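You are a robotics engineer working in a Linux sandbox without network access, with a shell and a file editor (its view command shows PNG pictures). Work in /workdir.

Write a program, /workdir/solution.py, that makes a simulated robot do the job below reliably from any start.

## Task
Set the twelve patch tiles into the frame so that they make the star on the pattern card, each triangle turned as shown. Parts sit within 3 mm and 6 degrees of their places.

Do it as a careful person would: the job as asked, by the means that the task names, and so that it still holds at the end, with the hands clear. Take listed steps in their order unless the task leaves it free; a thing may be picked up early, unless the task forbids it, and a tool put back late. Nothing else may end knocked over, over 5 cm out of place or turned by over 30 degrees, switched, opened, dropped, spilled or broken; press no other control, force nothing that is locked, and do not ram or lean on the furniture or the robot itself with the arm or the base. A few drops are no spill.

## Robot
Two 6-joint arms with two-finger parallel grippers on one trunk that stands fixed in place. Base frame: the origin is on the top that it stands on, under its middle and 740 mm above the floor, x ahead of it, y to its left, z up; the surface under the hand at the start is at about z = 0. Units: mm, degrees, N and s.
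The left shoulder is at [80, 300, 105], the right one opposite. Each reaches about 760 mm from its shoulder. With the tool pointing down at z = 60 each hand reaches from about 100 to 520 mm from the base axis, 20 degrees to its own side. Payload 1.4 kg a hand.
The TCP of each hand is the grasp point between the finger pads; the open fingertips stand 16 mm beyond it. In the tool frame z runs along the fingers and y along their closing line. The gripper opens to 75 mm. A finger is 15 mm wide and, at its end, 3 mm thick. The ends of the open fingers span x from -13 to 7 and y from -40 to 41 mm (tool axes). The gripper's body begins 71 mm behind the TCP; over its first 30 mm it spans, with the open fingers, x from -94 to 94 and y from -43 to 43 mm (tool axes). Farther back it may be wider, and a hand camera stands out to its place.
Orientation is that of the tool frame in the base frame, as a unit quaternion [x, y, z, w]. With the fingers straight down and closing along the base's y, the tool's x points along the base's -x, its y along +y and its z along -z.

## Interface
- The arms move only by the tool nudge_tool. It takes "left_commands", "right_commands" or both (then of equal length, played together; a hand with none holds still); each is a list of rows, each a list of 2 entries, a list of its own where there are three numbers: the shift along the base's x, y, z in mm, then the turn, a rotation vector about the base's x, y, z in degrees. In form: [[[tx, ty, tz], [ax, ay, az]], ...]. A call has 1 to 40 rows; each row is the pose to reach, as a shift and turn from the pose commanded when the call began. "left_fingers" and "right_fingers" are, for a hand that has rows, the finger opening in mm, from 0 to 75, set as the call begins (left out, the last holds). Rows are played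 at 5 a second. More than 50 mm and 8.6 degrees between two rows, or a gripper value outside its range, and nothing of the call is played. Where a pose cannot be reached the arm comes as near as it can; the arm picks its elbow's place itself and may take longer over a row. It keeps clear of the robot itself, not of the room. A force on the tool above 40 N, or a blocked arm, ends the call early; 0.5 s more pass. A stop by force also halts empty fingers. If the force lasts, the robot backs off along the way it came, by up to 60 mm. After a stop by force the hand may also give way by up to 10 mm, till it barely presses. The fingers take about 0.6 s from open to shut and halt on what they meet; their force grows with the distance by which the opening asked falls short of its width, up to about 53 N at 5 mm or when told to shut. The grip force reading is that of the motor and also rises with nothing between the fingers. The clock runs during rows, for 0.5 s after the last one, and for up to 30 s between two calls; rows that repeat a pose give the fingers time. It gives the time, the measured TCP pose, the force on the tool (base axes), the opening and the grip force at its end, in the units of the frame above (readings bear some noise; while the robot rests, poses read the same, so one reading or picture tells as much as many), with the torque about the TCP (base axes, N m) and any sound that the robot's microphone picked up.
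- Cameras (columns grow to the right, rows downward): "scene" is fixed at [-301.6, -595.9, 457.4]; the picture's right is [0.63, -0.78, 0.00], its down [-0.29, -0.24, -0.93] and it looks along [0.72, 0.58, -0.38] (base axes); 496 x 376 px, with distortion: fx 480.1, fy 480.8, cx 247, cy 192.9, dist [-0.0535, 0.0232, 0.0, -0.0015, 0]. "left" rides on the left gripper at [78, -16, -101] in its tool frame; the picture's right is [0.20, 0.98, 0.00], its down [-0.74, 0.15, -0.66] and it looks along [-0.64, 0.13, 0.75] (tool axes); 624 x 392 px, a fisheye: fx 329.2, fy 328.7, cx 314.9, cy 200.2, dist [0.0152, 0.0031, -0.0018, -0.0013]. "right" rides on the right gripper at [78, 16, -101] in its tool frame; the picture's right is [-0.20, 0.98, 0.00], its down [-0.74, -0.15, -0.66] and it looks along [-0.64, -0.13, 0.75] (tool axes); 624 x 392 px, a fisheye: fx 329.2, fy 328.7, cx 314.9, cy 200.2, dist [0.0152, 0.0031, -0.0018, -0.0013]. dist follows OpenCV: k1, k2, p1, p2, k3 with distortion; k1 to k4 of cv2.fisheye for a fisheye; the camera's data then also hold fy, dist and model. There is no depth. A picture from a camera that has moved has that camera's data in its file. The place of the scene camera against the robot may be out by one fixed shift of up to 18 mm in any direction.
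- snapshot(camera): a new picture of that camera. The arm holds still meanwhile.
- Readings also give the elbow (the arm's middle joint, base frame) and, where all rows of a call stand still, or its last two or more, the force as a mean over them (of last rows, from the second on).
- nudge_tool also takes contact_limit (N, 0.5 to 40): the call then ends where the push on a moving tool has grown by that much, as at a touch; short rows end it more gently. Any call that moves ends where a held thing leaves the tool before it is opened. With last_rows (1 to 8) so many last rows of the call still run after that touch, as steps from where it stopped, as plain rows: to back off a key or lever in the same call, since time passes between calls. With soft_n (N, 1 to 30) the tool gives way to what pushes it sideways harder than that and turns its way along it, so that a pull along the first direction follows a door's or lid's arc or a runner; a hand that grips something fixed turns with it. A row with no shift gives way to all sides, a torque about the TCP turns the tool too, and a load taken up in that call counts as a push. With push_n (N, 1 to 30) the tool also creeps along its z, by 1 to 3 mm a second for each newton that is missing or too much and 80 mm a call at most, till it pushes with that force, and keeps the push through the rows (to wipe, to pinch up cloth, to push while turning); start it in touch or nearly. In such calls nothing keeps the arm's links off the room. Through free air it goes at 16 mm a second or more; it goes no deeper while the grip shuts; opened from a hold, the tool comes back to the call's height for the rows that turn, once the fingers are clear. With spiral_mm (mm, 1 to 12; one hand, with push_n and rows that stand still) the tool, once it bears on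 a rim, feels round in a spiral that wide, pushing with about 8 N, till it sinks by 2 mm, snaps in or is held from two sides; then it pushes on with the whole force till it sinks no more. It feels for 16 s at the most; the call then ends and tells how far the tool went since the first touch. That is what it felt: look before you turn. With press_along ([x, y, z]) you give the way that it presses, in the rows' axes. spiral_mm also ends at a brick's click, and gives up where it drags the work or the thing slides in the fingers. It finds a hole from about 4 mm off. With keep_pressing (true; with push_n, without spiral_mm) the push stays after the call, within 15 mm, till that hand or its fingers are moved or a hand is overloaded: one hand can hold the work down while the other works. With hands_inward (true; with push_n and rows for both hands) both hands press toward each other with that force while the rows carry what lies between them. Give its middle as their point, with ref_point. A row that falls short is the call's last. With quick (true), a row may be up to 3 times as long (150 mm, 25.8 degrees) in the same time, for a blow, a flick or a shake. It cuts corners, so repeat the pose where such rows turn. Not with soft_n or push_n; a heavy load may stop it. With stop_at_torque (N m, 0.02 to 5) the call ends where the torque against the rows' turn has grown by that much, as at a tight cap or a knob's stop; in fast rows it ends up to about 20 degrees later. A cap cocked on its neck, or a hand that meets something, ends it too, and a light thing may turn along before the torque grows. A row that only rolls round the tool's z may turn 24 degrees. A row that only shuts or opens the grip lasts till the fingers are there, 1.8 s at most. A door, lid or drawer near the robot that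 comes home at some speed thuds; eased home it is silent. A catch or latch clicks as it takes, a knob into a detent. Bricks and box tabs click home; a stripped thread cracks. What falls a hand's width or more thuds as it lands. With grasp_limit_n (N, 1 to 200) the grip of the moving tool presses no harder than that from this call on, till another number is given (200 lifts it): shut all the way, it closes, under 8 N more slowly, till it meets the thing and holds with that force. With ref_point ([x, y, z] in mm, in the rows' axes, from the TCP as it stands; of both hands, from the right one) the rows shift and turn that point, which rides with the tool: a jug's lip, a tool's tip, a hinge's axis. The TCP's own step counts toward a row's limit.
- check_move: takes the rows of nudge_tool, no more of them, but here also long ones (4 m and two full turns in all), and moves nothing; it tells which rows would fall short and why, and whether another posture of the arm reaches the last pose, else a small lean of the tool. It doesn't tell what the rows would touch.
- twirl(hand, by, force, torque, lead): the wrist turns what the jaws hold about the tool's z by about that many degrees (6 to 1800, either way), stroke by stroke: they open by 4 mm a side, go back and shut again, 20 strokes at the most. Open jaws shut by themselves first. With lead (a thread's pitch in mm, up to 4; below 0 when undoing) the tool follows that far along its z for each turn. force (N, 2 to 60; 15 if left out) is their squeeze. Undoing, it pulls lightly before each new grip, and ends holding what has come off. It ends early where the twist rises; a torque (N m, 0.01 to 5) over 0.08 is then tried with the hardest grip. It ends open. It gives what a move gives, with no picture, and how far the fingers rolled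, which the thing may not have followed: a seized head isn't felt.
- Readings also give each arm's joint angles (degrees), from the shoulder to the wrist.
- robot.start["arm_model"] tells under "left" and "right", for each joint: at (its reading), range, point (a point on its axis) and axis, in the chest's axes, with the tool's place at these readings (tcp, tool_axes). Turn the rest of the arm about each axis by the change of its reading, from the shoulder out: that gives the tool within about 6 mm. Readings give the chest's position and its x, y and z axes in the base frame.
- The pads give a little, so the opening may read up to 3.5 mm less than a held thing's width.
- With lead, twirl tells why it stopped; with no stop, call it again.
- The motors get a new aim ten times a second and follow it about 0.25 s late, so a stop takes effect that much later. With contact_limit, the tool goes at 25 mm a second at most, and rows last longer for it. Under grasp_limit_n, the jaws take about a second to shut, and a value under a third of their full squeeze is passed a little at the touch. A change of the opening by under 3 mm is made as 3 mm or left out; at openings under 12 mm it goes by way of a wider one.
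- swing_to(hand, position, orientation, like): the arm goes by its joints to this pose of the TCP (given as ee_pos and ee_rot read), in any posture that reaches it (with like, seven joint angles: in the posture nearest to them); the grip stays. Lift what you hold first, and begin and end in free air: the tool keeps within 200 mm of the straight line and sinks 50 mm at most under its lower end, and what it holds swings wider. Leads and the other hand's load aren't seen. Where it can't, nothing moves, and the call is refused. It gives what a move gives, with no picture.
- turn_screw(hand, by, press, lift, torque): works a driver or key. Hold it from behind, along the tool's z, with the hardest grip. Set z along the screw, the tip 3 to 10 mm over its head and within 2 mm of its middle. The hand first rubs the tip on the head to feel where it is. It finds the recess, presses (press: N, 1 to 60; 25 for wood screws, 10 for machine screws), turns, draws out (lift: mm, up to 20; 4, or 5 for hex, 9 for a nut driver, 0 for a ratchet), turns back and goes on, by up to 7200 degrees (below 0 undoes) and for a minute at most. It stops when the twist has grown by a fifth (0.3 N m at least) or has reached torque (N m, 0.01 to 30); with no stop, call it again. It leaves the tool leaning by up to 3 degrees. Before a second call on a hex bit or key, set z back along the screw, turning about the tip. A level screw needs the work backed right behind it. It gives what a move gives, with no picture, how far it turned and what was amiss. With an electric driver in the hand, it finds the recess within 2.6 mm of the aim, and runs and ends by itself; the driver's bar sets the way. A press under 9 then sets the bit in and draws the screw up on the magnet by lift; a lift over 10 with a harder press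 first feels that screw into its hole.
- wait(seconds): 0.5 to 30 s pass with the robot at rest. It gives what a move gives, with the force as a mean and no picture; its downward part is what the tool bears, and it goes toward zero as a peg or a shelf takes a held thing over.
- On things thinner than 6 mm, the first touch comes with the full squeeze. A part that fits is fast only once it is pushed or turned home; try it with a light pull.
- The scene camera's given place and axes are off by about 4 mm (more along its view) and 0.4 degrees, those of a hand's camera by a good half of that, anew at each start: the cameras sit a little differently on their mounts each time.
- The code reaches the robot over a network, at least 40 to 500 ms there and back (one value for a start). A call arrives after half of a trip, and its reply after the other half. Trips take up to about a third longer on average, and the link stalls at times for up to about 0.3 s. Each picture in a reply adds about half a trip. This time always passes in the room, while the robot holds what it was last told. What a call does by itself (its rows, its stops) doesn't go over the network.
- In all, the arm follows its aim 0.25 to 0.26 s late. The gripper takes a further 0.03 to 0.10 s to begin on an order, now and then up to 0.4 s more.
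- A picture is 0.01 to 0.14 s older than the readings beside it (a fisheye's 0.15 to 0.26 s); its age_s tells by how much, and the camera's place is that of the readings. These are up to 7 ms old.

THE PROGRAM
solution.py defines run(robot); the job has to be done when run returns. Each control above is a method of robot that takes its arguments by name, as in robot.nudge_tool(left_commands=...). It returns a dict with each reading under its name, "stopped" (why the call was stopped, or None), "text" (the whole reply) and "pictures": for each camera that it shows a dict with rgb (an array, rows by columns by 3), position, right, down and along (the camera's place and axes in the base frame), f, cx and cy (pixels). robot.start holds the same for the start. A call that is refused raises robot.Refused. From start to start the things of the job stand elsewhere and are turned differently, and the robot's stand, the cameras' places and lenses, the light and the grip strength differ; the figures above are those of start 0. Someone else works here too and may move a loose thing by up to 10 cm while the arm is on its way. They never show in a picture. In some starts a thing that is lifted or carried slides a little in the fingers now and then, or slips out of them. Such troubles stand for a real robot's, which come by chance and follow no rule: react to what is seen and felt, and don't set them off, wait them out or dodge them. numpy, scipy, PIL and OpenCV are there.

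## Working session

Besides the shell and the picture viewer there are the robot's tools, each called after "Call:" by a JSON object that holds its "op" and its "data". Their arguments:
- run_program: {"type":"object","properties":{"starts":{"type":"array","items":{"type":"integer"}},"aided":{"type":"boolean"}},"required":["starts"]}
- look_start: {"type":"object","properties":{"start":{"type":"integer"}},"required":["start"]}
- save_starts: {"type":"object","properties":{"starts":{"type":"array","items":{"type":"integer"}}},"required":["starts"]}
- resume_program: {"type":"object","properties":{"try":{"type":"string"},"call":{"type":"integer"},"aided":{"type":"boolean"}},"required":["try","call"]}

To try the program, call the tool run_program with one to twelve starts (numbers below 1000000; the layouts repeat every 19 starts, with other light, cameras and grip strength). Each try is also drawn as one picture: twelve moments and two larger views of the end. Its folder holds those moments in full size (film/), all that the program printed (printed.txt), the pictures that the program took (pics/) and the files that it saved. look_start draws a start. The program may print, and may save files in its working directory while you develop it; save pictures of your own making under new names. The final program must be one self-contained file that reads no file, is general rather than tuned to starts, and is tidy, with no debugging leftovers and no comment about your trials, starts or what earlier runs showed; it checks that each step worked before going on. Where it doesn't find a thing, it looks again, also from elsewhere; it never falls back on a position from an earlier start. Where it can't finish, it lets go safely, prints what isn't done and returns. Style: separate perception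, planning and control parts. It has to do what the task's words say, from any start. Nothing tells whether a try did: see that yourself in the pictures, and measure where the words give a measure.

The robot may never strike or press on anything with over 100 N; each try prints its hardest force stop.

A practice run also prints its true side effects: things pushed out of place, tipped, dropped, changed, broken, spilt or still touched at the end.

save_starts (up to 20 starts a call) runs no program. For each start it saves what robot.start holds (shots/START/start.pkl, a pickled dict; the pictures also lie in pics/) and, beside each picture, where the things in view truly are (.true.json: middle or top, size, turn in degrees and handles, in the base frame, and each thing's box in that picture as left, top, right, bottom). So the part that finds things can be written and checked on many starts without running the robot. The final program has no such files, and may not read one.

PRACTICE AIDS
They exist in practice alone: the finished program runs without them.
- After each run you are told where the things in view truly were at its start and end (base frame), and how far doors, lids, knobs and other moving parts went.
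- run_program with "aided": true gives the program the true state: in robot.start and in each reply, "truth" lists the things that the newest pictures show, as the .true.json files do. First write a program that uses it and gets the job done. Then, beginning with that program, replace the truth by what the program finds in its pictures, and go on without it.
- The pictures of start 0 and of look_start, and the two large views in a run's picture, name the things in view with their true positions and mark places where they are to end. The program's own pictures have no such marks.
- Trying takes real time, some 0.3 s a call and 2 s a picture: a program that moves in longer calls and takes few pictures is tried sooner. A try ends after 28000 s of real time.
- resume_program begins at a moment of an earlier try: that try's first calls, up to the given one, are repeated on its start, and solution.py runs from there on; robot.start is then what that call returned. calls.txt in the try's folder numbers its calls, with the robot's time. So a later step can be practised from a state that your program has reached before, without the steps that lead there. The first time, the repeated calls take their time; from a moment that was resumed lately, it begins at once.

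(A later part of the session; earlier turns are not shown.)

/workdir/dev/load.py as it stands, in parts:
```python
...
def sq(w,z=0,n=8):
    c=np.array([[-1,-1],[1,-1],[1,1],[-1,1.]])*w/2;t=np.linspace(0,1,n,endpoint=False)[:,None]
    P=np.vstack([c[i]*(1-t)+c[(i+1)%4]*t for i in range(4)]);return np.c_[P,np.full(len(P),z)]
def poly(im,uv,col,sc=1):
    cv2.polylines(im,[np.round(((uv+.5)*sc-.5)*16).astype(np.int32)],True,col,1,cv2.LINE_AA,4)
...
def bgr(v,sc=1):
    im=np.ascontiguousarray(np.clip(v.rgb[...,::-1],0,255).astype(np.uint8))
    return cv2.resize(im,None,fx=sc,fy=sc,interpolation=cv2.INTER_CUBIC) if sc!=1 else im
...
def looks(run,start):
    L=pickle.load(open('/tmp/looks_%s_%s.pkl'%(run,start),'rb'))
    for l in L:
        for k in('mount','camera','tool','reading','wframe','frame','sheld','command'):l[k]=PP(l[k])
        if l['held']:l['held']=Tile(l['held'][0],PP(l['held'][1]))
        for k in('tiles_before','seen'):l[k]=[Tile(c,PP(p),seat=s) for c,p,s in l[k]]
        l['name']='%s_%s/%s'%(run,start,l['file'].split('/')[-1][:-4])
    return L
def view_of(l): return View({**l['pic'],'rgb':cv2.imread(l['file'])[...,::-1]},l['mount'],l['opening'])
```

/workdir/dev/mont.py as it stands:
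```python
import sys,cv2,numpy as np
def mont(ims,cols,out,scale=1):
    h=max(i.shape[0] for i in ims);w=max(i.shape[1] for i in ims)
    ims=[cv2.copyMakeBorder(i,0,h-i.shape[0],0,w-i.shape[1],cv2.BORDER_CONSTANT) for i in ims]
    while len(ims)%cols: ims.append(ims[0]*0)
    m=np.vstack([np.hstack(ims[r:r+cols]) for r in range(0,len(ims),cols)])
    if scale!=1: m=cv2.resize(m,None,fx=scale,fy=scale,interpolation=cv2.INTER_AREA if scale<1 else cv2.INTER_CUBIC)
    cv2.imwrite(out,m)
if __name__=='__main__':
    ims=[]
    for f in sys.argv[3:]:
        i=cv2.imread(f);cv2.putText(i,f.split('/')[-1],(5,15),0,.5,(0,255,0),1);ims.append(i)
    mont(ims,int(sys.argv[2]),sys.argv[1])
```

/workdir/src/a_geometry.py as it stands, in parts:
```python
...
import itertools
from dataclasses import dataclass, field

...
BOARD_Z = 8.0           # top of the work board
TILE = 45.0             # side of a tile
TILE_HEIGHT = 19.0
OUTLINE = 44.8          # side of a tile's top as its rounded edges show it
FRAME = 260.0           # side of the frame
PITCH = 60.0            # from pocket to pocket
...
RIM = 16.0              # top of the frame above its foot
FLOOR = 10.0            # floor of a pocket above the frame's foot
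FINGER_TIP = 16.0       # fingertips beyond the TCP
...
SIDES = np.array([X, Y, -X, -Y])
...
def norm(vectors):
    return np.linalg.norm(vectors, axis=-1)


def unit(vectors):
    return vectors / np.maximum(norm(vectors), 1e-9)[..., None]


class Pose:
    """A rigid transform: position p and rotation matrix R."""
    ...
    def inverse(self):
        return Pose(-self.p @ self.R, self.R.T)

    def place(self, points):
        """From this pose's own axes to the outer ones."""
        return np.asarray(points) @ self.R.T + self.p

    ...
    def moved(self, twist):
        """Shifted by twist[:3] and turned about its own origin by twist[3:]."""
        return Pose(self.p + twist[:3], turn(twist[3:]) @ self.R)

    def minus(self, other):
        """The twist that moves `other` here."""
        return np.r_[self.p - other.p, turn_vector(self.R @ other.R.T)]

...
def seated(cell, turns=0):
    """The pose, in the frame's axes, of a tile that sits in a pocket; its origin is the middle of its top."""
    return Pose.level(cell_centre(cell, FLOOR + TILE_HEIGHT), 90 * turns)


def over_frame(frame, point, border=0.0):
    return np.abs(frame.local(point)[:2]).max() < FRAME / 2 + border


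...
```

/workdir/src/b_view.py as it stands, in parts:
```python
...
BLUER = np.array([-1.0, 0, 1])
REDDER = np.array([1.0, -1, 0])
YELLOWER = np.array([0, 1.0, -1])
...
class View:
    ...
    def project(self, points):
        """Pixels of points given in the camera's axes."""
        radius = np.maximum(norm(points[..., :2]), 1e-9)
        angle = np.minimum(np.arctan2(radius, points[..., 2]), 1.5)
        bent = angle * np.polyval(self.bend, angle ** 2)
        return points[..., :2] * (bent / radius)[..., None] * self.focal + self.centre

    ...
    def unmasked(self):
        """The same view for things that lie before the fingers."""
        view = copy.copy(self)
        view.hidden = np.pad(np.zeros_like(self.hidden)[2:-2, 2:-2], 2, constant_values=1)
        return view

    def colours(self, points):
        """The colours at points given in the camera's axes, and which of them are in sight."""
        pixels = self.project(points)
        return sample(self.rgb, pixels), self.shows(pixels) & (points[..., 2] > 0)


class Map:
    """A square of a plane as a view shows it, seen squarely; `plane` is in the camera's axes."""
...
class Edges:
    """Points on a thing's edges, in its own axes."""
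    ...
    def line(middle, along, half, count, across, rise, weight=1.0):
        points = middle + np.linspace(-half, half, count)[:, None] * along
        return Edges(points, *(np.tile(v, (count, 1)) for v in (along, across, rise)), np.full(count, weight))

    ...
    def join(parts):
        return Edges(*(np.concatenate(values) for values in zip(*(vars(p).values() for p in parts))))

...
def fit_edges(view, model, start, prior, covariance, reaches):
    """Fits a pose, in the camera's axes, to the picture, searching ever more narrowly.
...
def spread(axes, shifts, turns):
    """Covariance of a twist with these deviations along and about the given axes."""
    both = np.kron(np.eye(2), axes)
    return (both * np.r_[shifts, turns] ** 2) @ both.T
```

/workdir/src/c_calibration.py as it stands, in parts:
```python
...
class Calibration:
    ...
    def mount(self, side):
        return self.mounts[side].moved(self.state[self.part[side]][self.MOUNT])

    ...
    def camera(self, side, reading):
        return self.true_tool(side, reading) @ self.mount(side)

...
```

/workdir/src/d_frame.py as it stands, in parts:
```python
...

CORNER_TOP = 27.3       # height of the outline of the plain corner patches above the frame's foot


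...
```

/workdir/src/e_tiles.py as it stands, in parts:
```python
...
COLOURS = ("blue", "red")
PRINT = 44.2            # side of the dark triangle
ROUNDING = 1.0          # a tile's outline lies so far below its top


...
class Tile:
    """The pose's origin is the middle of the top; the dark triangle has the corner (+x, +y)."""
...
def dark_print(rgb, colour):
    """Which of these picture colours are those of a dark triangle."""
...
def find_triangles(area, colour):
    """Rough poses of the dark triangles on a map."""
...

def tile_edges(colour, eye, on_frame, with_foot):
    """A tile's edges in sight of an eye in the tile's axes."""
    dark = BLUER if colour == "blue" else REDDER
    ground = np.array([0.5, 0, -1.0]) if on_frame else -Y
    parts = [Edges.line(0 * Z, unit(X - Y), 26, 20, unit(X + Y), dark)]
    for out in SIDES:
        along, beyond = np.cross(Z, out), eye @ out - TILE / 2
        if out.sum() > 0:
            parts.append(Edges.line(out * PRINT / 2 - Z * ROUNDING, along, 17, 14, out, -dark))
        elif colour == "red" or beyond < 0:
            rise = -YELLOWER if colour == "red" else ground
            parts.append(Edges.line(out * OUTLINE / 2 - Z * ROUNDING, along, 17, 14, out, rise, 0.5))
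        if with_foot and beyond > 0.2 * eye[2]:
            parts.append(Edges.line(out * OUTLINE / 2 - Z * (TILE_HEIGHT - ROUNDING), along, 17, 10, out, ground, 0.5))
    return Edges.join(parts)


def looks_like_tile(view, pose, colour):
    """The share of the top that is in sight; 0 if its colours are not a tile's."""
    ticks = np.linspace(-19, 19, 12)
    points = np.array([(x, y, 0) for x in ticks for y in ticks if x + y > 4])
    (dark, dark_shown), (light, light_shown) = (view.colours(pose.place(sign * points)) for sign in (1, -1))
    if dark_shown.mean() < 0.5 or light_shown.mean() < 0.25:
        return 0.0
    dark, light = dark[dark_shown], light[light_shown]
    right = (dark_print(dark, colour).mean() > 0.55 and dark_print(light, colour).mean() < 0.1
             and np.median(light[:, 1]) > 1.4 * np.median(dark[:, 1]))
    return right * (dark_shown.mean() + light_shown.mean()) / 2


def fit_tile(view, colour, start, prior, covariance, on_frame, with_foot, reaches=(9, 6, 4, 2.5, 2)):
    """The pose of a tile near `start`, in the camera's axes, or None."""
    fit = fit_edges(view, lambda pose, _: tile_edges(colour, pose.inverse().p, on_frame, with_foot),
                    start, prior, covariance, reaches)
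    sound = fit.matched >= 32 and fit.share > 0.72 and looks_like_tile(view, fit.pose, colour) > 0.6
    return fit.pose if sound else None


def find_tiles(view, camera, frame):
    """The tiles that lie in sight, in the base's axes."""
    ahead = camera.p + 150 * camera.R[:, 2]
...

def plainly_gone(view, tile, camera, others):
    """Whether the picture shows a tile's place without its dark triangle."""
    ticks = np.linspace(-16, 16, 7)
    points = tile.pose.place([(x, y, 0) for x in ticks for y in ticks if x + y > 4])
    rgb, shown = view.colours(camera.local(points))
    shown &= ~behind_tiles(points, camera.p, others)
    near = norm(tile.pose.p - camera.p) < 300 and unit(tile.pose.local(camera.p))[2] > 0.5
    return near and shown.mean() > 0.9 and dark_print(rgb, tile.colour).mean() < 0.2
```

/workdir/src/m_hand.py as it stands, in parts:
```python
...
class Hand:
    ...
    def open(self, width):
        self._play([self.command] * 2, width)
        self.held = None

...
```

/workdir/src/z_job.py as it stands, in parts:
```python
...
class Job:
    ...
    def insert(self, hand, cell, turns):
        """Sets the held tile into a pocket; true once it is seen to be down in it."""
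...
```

View /tmp/a.png

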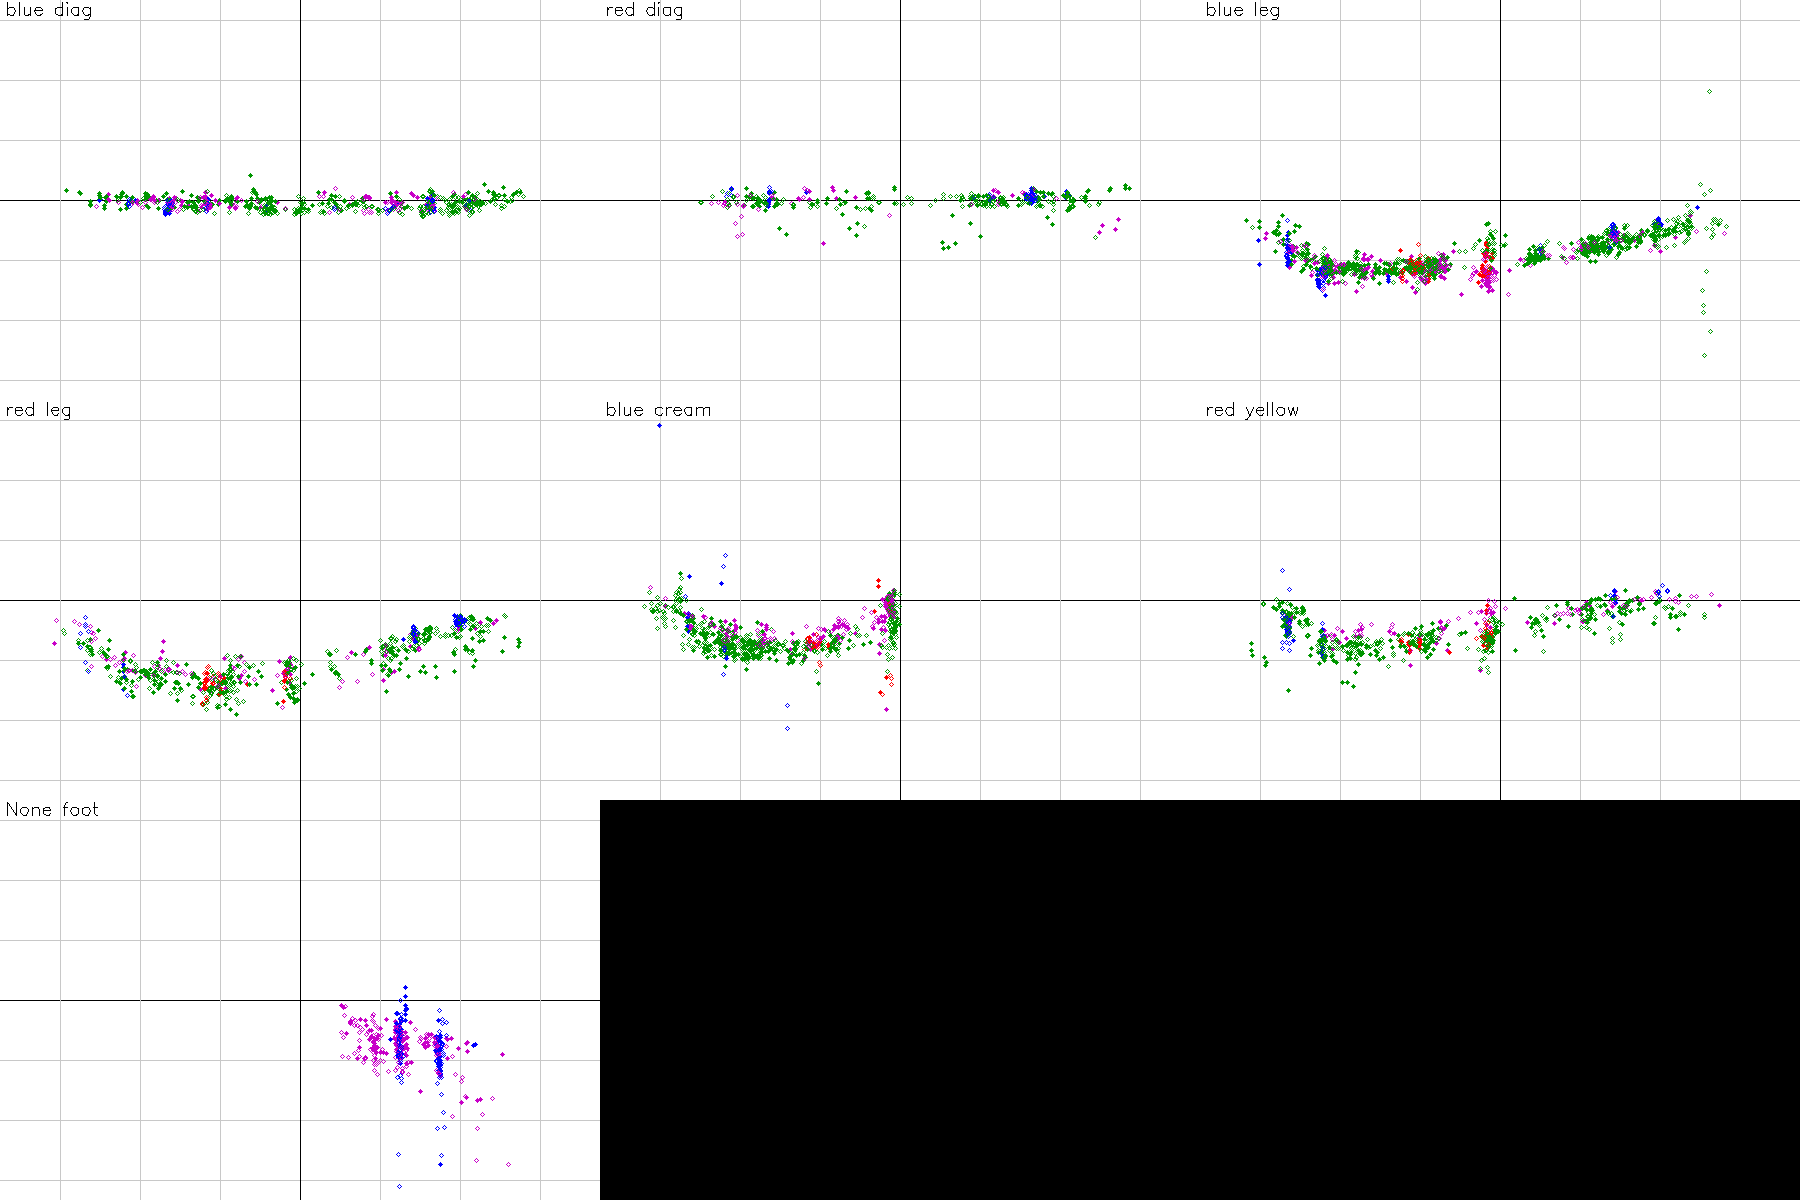

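```bash
cd /workdir && python3 - <<'EOF'
import re
def sub(f,a,b):
    s=open(f).read();assert s.count(a)==1,(f,a,s.count(a));open(f,'w').write(s.replace(a,b))
sub('src/a_geometry.py','''OUTLINE = 44.8          # side of a tile's top as its rounded edges show it
''','''OUTLINE = 44.5          # side of a tile as a picture shows it
BEVEL = 1.0             # of a tile's edges
''')
sub('src/a_geometry.py','FLOOR = 10.0            #','FLOOR = 9.3             #')
sub('src/d_frame.py','''CORNER_TOP = 27.3       # height of the outline of the plain corner patches above the frame's foot
''','''CORNER_TOP = FLOOR + TILE_HEIGHT - BEVEL    # height of the outline of the plain corner patches
''')
sub('src/e_tiles.py','''PRINT = 44.2            # side of the dark triangle
ROUNDING = 1.0          # a tile's outline lies so far below its top
''','''PRINT = 43.85           # side of the dark triangle
PAD_GIVE = 0.75         # a gripped tile is squashed to the opening's reading and this much more
''')
s=open('src/e_tiles.py').read()
a=s.index('def tile_edges');b=s.index('def plainly_gone')
s=s[:a]+'''def tile_edges(colour, eye, on_frame, with_foot):
    """A tile's edges in sight of an eye in the tile's axes."""
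    dark = BLUER if colour == "blue" else REDDER
    ground = np.array([0.5, 0, -1.0]) if on_frame else -Y
    parts = [Edges.line(0 * Z, unit(X - Y), 26, 20, unit(X + Y), dark)]
    for out in SIDES:
        along, beyond = np.cross(Z, out), eye @ out - TILE / 2
        bevel = BEVEL * (out if -beyond > eye[2] else Z)
        if out.sum() > 0:
            parts.append(Edges.line(out * PRINT / 2 - bevel, along, 17, 14, out, -dark))
        elif colour == "red" or beyond < 0:
            rise = -YELLOWER if colour == "red" else ground
            parts.append(Edges.line(out * OUTLINE / 2 - bevel, along, 17, 14, out, rise, 0.5))
        if with_foot and beyond > 0.2 * eye[2]:
            parts.append(Edges.line(out * OUTLINE / 2 - Z * (TILE_HEIGHT - BEVEL), along, 17, 10, out, ground, 0.5))
    return Edges.join(parts)


def looks_like_tile(view, pose, colour):
    """The share of the top that is in sight; 0 if its colours are not a tile's."""
    ticks = np.linspace(-19, 19, 12)
    points = np.array([(x, y, 0) for x in ticks for y in ticks if x + y > 4])
    mirrored = -points[:, [1, 0, 2]]
    (dark, dark_shown), (light, light_shown) = view.colours(pose.place(points)), view.colours(pose.place(mirrored))
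    pairs = dark_shown & light_shown & (points.sum(1) < 15)
    if dark_shown.mean() < 0.5 or light_shown.mean() < 0.25 or pairs.sum() < 5:
        return 0.0
    right = (dark_print(dark[dark_shown], colour).mean() > 0.55 and dark_print(light[light_shown], colour).mean() < 0.15
             and np.median(light[pairs, 1] / (dark[pairs, 1] + 1)) > 1.3)
    return right * (dark_shown.mean() + light_shown.mean()) / 2


def fit_tile(view, colour, start, on_frame, with_foot, reaches):
    """The pose of a lying tile near `start`, in the camera's axes, or None."""
    fit = fit_edges(view, lambda pose, _: tile_edges(colour, pose.inverse().p, on_frame, with_foot),
                    start, start, spread(start.R, (8, 8, 10), (8, 8, 10)), reaches)
    sound = fit.matched >= 32 and fit.share > 0.72 and looks_like_tile(view, fit.pose, colour) > 0.6
    return fit.pose if sound else None


def find_tiles(view, camera, frame):
    """The tiles that lie in sight, in the base's axes."""
    ahead = camera.p + 150 * camera.R[:, 2]
    area = Map(view, camera.inverse() @ Pose([ahead[0], ahead[1], BOARD_Z + TILE_HEIGHT + 5]), 300, 2.5)
    tiles = []
    for colour in COLOURS:
        for rough in find_triangles(area, colour):
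            on_frame = over_frame(frame, camera.place(rough.p))
            pose = fit_tile(view, colour, rough, on_frame, False, (9, 6, 4, 2.5, 2))
            if pose and not on_frame:
                pose = fit_tile(view, colour, pose, False, True, (4, 2.5, 2)) or pose
            if pose:
                tiles.append(Tile(colour, camera @ pose, norm(pose.p)))
    return tiles


def find_held_tile(view, mount, held, opening, on_frame):
    """The pose, in the camera's axes, of the tile between the fingers, or None.

    The tile can slide and turn only in the plane of the pads, and they squash it a little.
    """
    view, back = view.unmasked(), mount.inverse()
    prior, covariance = back @ held.pose, spread(back.R, (6, 1, 6), (0.5, 8, 0.5))
    squash = 1 - np.abs(held.pose.R[1]) * (1 - (opening + PAD_GIVE) / TILE)

    def model(pose, _):
        edges = tile_edges(held.colour, pose.inverse().p, on_frame, True)
        return replace(edges, points=edges.points * squash)

    def starts():
        yield prior
        for rough in find_triangles(Map(view, prior, 60, 2.0), held.colour):
            yield Pose(rough.p, prior.R)

    for start in starts():
        fit = fit_edges(view, model, start, prior, covariance, (14, 9, 6, 4, 2.5, 2))
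        if fit.matched >= 42 and looks_like_tile(view, fit.pose, held.colour) > 0.6:
            return fit.pose
    return None


'''+s[b:]
open('src/e_tiles.py','w').write(s)
sub('src/a_geometry.py','from dataclasses import dataclass, field','from dataclasses import dataclass, replace')
EOF
cat > dev/t23.py <<'EOF'
import sys;sys.path.insert(0,'/workdir/dev')
from load import *
H=pickle.load(open('/tmp/heldref.pkl','rb'));rng=np.random.default_rng(0)
for slip in(0,1):
 for s in(0,3):
  E={c:[] for c in COLOURS};bad=[]
  for l in looks(7,s):
    if l['held']:
        ref=l['mount']@Pose(*H[l['name']][:2]);g=ref.moved(slip*rng.normal(size=6)*[4,.3,4,.3,6,.3]+rng.normal(size=6)*[1,.3,1,.3,1,.3])
        p=find_held_tile(view_of(l),l['mount'],Tile(l['held'].colour,g),l['opening'],True)
        if p is None:bad.append(l['name'])
        else:
            E[l['held'].colour].append((l['mount']@p).minus(ref))
            if norm(E[l['held'].colour][-1][:3])>2:print('   ',l['name'],E[l['held'].colour][-1])
  print(s,'none',bad)
  for c in COLOURS:e=np.array(E[c]);print('  ',c,len(e),'mean',e.mean(0),'sd',e.std(0))
EOF
python3 dev/t23.py
```

```text
    7_0/280_left [ 3.53  0.26 -6.5   0.07 -2.72 -0.61]
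0 none []
   blue 70 mean [ 0.22 -0.03 -0.25 -0.14 -0.04 -0.  ] sd [0.5  0.15 0.87 0.24 0.46 0.15]
   red 23 mean [-0.23  0.04  0.41  0.09 -0.21 -0.01] sd [0.29 0.13 0.4  0.25 0.45 0.19]
3 none []
   blue 43 mean [ 0.26  0.02 -0.28 -0.04 -0.03 -0.02] sd [0.27 0.14 0.39 0.22 0.71 0.17]
   red 54 mean [-0.15 -0.02  0.28  0.03 -0.32  0.  ] sd [0.22 0.04 0.3  0.23 0.26 0.13]
    7_0/189_left [-5.8   0.26 -0.61  0.98 14.43  0.39]
    7_0/280_left [ 3.89  0.31 -7.42  0.01 -1.32 -0.05]
    7_0/384_right [-1.03  0.02  1.82  0.85  0.74  0.1 ]
0 none []
   blue 70 mean [ 0.13 -0.02 -0.25 -0.05  0.19  0.03] sd [0.89 0.16 0.96 0.41 1.76 0.2 ]
   red 23 mean [-0.23  0.03  0.43 -0.01 -0.19 -0.03] sd [0.29 0.12 0.45 0.39 0.27 0.18]
3 none ['7_3/706_left']
   blue 42 mean [ 0.19  0.03 -0.17 -0.01 -0.18  0.01] sd [0.28 0.16 0.45 0.35 0.74 0.24]
   red 54 mean [-0.14 -0.02  0.27  0.06 -0.31  0.02] sd [0.21 0.05 0.3  0.33 0.26 0.17]
```

```bash
cd /workdir && sed -n 128,156p /tmp/trace_7_0.txt | cut -c1-200; cat > /tmp/z.py <<'EOF'
import sys;sys.path.insert(0,'/workdir/dev')
from load import *
H=pickle.load(open('/tmp/heldref.pkl','rb'))
L={l['name']:l for s in(0,3) for l in looks(7,s)};ims=[]
for n in('7_0/278_left','7_0/280_left','7_0/189_left'):
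    if n not in L:print(n,[k for k in L if k.startswith('7_0/27')]);continue
    l=L[n];v=view_of(l);im=bgr(v,4);ref=Pose(*H[n][:2]);print(n,H[n][2],(l['mount']@ref).p)
    p=find_held_tile(v,l['mount'],l['held'],l['opening'],True)
    poly(im,v.project(ref.place(sq(44,-1))),(0,255,0),4)
    if p:poly(im,v.project(p.place(sq(44,-1))),(0,0,255),4);print((l['mount']@p).p)
    ims.append(im[90*4:270*4,220*4:400*4])
mont(ims,3,'/tmp/a.png',.8)
EOF
python3 /tmp/z.py
```

```text
 209     look l 242_left [313.8  63.5  76.7] frame True 258/260 s0.7 seen 3 known 11 open 6 held[-5.   1.2  9.2] rel[ 3.5  0.7 30.3 -0.2 -1.9 -0.3] F [-1.9  2.1 -1.1]
 211     look l 244_left [310.8  63.3  58.9] frame True 256/259 s0.9 seen 4 known 11 open 7 held[-4.9  1.1  9.1] rel[ 0.2  0.6 12.6  0.3 -0.4 -0.5] F [-0.2  0.2  1. ]
 213     look l 247_left [309.7  62.5  48.2] frame True 251/266 s2.1 seen 2 known 11 open 6 held[-4.9  1.2  8.9] rel[-0.7  0.4  2.  -0.6  0.7  0.4] F [3.7 1.  8.8]
 213   insert True
 216     look l 250_left [309.4  62.3  70.8] frame True 248/279 s3.0 seen 5 known 12 open 6  F [-1.9  2.7 -2.3]
 216 MOVE left red [314.6  64.1  38.3] yaw 2 tilt 10.0 None -> (1, 2) 0 pitch 0
 219     look l 253_left [322.8  66.9  77.3] frame True 231/245 s1.5 seen 3 known 12 open 6  F [ 1.7 -1.4 -1. ]
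 222     look l 256_left [314.   66.1  46.4] frame True 169/183 s1.3 seen 3 known 12 open 6  F [1.7 0.9 2.4]
 224     shut 43.3
 225   pick True
 227     look l 262_left [313.4  65.9  75.9] frame True 259/260 s0.6 seen 4 known 11 open 6 held None F [ 1.9 -2.8  1. ]
 227   line_up False
 227   insert False
 227   put_back
 232     look l 267_left [315.4  66.1  72. ] frame True 239/274 s1.6 seen 4 known 12 open 5  F [-0.5  0.9 -1.1]
 232 MOVE left blue [453.9 240.2  27. ] yaw -22 tilt 0.2 None -> (1, 3) 2 pitch 0
 235     look l 270_left [452.2 238.5  77.2] frame False 0/0 seen 1 known 12 open 5  F [3.5 0.1 0.9]
 237     look l 272_left [453.  241.9  33.3] frame False 0/0 seen 1 known 12 open 5  F [ 0.1 -0.4  0.4]
 239     shut 42.9
 240   pick True
 242     look l 278_left [313.3 125.8  77.7] frame True 270/275 s1.1 seen 2 known 11 open 5 held[-1.6  0.7  6.9] rel[ 0.7  0.5 33.6 -1.   0.   0.6] F [-1.1  1.6 -0.5]
 244     look l 280_left [312.2 125.3  55.6] frame True 221/225 s1.1 seen 3 known 11 open 5 held None F [-0.2 -0.6  1. ]
 244   line_up False
 244   insert False
 244   put_back
 249     look l 286_left [454.3 241.1  73. ] frame False 0/0 seen 1 known 12 open 5  F [-1.   0.4 -1.6]
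 249 MOVE left blue [452.9 240.9  26.5] yaw -20 tilt 0.3 None -> (1, 3) 2 pitch 10
 252     look l 289_left [451.1 236.1  78.3] frame False 0/0 seen 1 known 12 open 5  F [-4.5  0.7 -0.8]
 254     look l 291_left [450.6 236.4  34. ] frame False 0/6 seen 1 known 12 open 5  F [ 1.4 -0.2  1.4]
7_0/278_left 0.9266778439209841 [0.63 0.38 3.58]
[0.55 0.25 3.8 ]
7_0/280_left 0.9297066924461461 [0.74 0.33 3.47]
[ 4.15  0.53 -2.64]
7_0/189_left 0.9882444083402784 [-1.5   0.02  5.77]
[-1.59  0.12  5.92]
```

View /tmp/a.png

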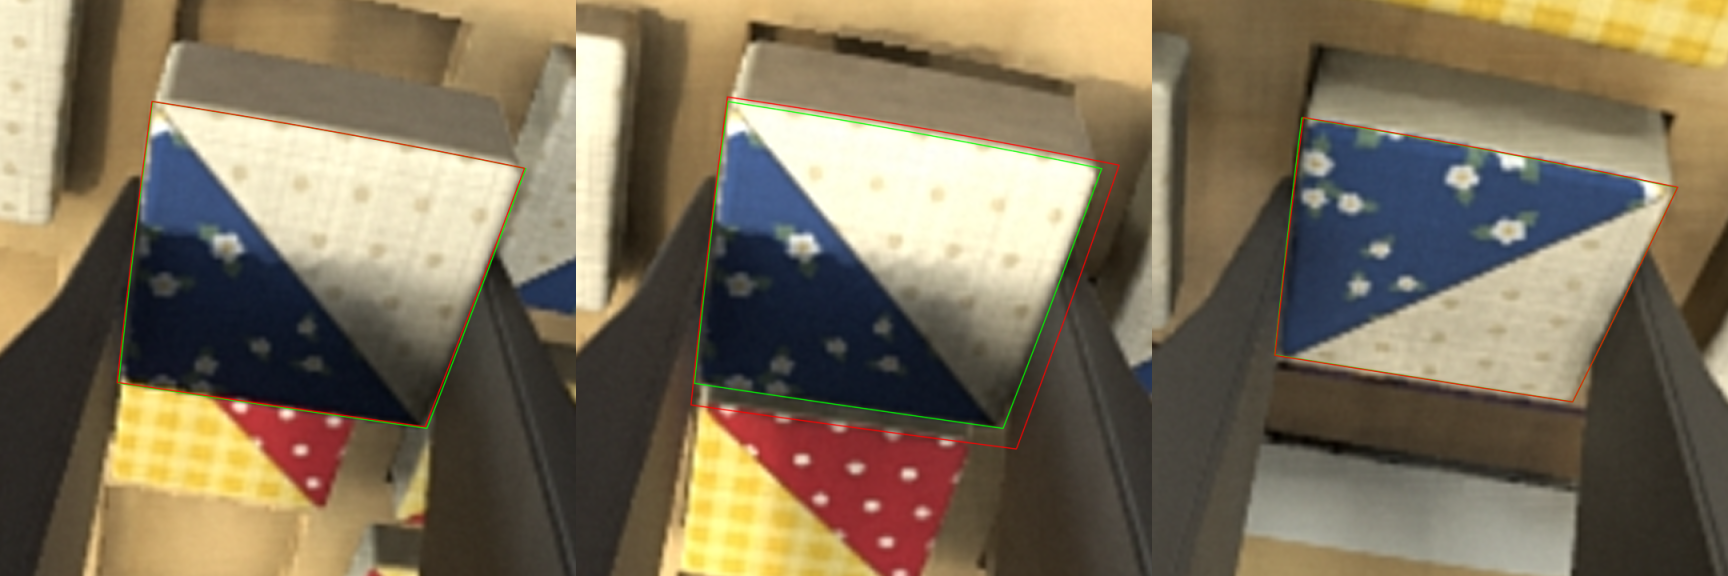

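```bash
cd /workdir && cat > dev/t24.py <<'EOF'
"""lying tiles: fits against seated truth and print references"""
import sys;sys.path.insert(0,'/workdir/dev')
from load import *
s=int(sys.argv[1]);S={}
for k,n,p,d in pickle.load(open('/tmp/seated.pkl','rb')):
    if k[0]==s:S.setdefault(n,[]).append((k[3],Pose(*p)))
R={}
for n,kind,col,p,c in pickle.load(open('/tmp/ref_7_%d.pkl'%s,'rb')):
    if kind!='held' and c>.9:R.setdefault(n,[]).append((kind,col,Pose(*p)))
E={};miss=0;tot=0;found=0;Zs=[]
for l in looks(7,s)[3::2]:
    v=view_of(l);cam=l['camera'];T=find_tiles(v,cam,l['wframe'])
    if l['held']:T=[t for t in T if norm(t.pose.p-l['tool'].p)>25]
    found+=len(T)
    for kind,col,p in R.get(l['name'],[]):
        p=cam@p;m=[t for t in T if t.colour==col and norm(t.pose.p-p.p)<25];tot+=1
        if not m:miss+=1;continue
        d=m[0].pose.minus(p);E.setdefault((kind,col),[]).append(np.r_[norm(m[0].pose.p-cam.p)-norm(p.p-cam.p),d[2:]])
        if norm(d[:3])>2.5:print('  ',l['name'],kind,col,d,'dist %.0f'%m[0].distance)
    if l['frame']:
        for t in T:
            loc=l['frame'].inverse()@t.pose
            if over_frame(l['frame'],t.pose.p) and t.distance>230:Zs.append((t.distance,loc.p[2]-28.3,loc.tilt))
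print('start',s,'missed',miss,'of',tot,'found',found)
for k,e in E.items():e=np.array(e);print(k,len(e),'ray,z,turn median',np.median(e,0),'sd',e.std(0))
Zs=np.array(Zs);print('far on frame',len(Zs),'z',np.percentile(Zs[:,1],[0,2,10,50,90,98,100]),'tilt',np.percentile(Zs[:,2],[50,90,98,100]))
EOF
export OMP_NUM_THREADS=1 OPENBLAS_NUM_THREADS=1
time (python3 dev/t24.py 0 > /tmp/o0 & python3 dev/t24.py 3 >/tmp/o3 & wait); cat /tmp/o0 /tmp/o3
```

```text
   7_0/189_left frame red [ 3.39 -0.23 -5.27 -0.07  0.56  0.07] dist 108
   7_0/298_left frame red [ 0.74 -4.22 -2.25  2.54 -0.23 -0.  ] dist 200
   7_0/306_left frame blue [ 2.02 -1.14 -1.77 -1.39  0.16 -2.05] dist 159
   7_0/306_left frame red [ 0.67 -3.59 -2.16  0.38 -0.67  0.2 ] dist 189
   7_0/330_left frame red [ 0.61 -1.8  -2.7  -0.08 -1.66  0.2 ] dist 180
   7_0/347_left frame blue [ 3.36  1.02 -2.57 -1.45 -0.57 -0.56] dist 191
   7_0/403_right frame red [ 4.43 -0.92 -3.55  0.44 -1.55  0.13] dist 185
   7_0/417_left frame blue [ 2.32 -1.59 -2.19 -0.69 -0.8  -0.37] dist 215
   7_0/553_right frame red [ 1.86  1.66 -1.57 -0.1  -0.34 -0.18] dist 213
   7_0/586_right frame red [ 5.01 -1.08 -4.47 -0.3  -1.24  0.49] dist 187
start 0 missed 0 of 178 found 289
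('loose', 'blue') 42 ray,z,turn median [-0.62  0.56 -0.29  0.15 -0.08] sd [0.54 0.47 0.54 0.46 0.29]
('loose', 'red') 11 ray,z,turn median [-0.01  0.01 -0.25  0.02  0.01] sd [0.37 0.25 0.36 0.3  0.17]
('frame', 'blue') 78 ray,z,turn median [-0.01  0.01  0.15 -0.03  0.05] sd [1.03 0.71 0.67 0.41 0.46]
('frame', 'red') 47 ray,z,turn median [ 0.78 -0.53 -0.   -0.21  0.02] sd [1.71 1.17 0.54 0.49 0.18]
far on frame 48 z [-6.38 -4.51 -2.88 -1.1  -0.01  0.89  0.99] tilt [0.62 1.29 1.87 1.95]
   7_3/174_right frame blue [ 0.9   3.51 -3.54  0.29  0.23  0.06] dist 195
   7_3/244_right frame blue [ 1.44 -1.31 -1.69 -1.32 -0.34 -0.1 ] dist 161
   7_3/280_right frame blue [ 1.57 -1.42 -1.78 -1.37 -0.53 -0.19] dist 162
   7_3/340_right frame red [ 3.58  1.53 -2.76 -1.5  -1.24 -1.27] dist 213
   7_3/394_right frame red [-2.51 -0.51 -8.03  0.82  1.14  0.02] dist 135
   7_3/408_left frame blue [ 3.32 -1.59 -3.62 -0.74 -0.54  0.21] dist 206
   7_3/477_left frame blue [-6.03 -1.22  3.44 -0.38 -0.08  0.02] dist 186
   7_3/531_right frame blue [-0.48 -2.5   1.57 -0.66  0.13  0.06] dist 190
   7_3/548_right frame blue [ 3.06 12.28 -6.97 -1.17  0.02  0.24] dist 208
   7_3/606_left loose blue [-6.03 -0.19  5.45 -0.14  0.03  0.02] dist 180
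   7_3/653_left frame red [ 7.38  1.42 -4.62  0.63 -0.24  0.39] dist 203
   7_3/666_left frame red [ 0.52 -2.04 -1.94 -0.8   0.49 -0.55] dist 213
start 3 missed 2 of 251 found 369
('loose', 'blue') 38 ray,z,turn median [-0.24  0.2   0.12  0.02 -0.02] sd [1.34 0.93 0.53 0.47 0.32]
('loose', 'red') 20 ray,z,turn median [-0.08  0.09  0.12 -0.18  0.05] sd [0.73 0.49 0.41 0.22 0.18]
('frame', 'blue') 128 ray,z,turn median [-0.36  0.26 -0.15 -0.06  0.01] sd [1.79 1.04 0.45 0.43 0.2 ]
('frame', 'red') 63 ray,z,turn median [ 0.65 -0.49  0.06 -0.2   0.01] sd [1.61 1.21 0.41 0.39 0.26]
far on frame 34 z [-6.73 -6.37 -3.88 -0.95 -0.01  0.98  1.81] tilt [0.49 1.35 2.08 2.87]
real	0m31.717s
user	0m56.367s
sys	0m0.721s
```

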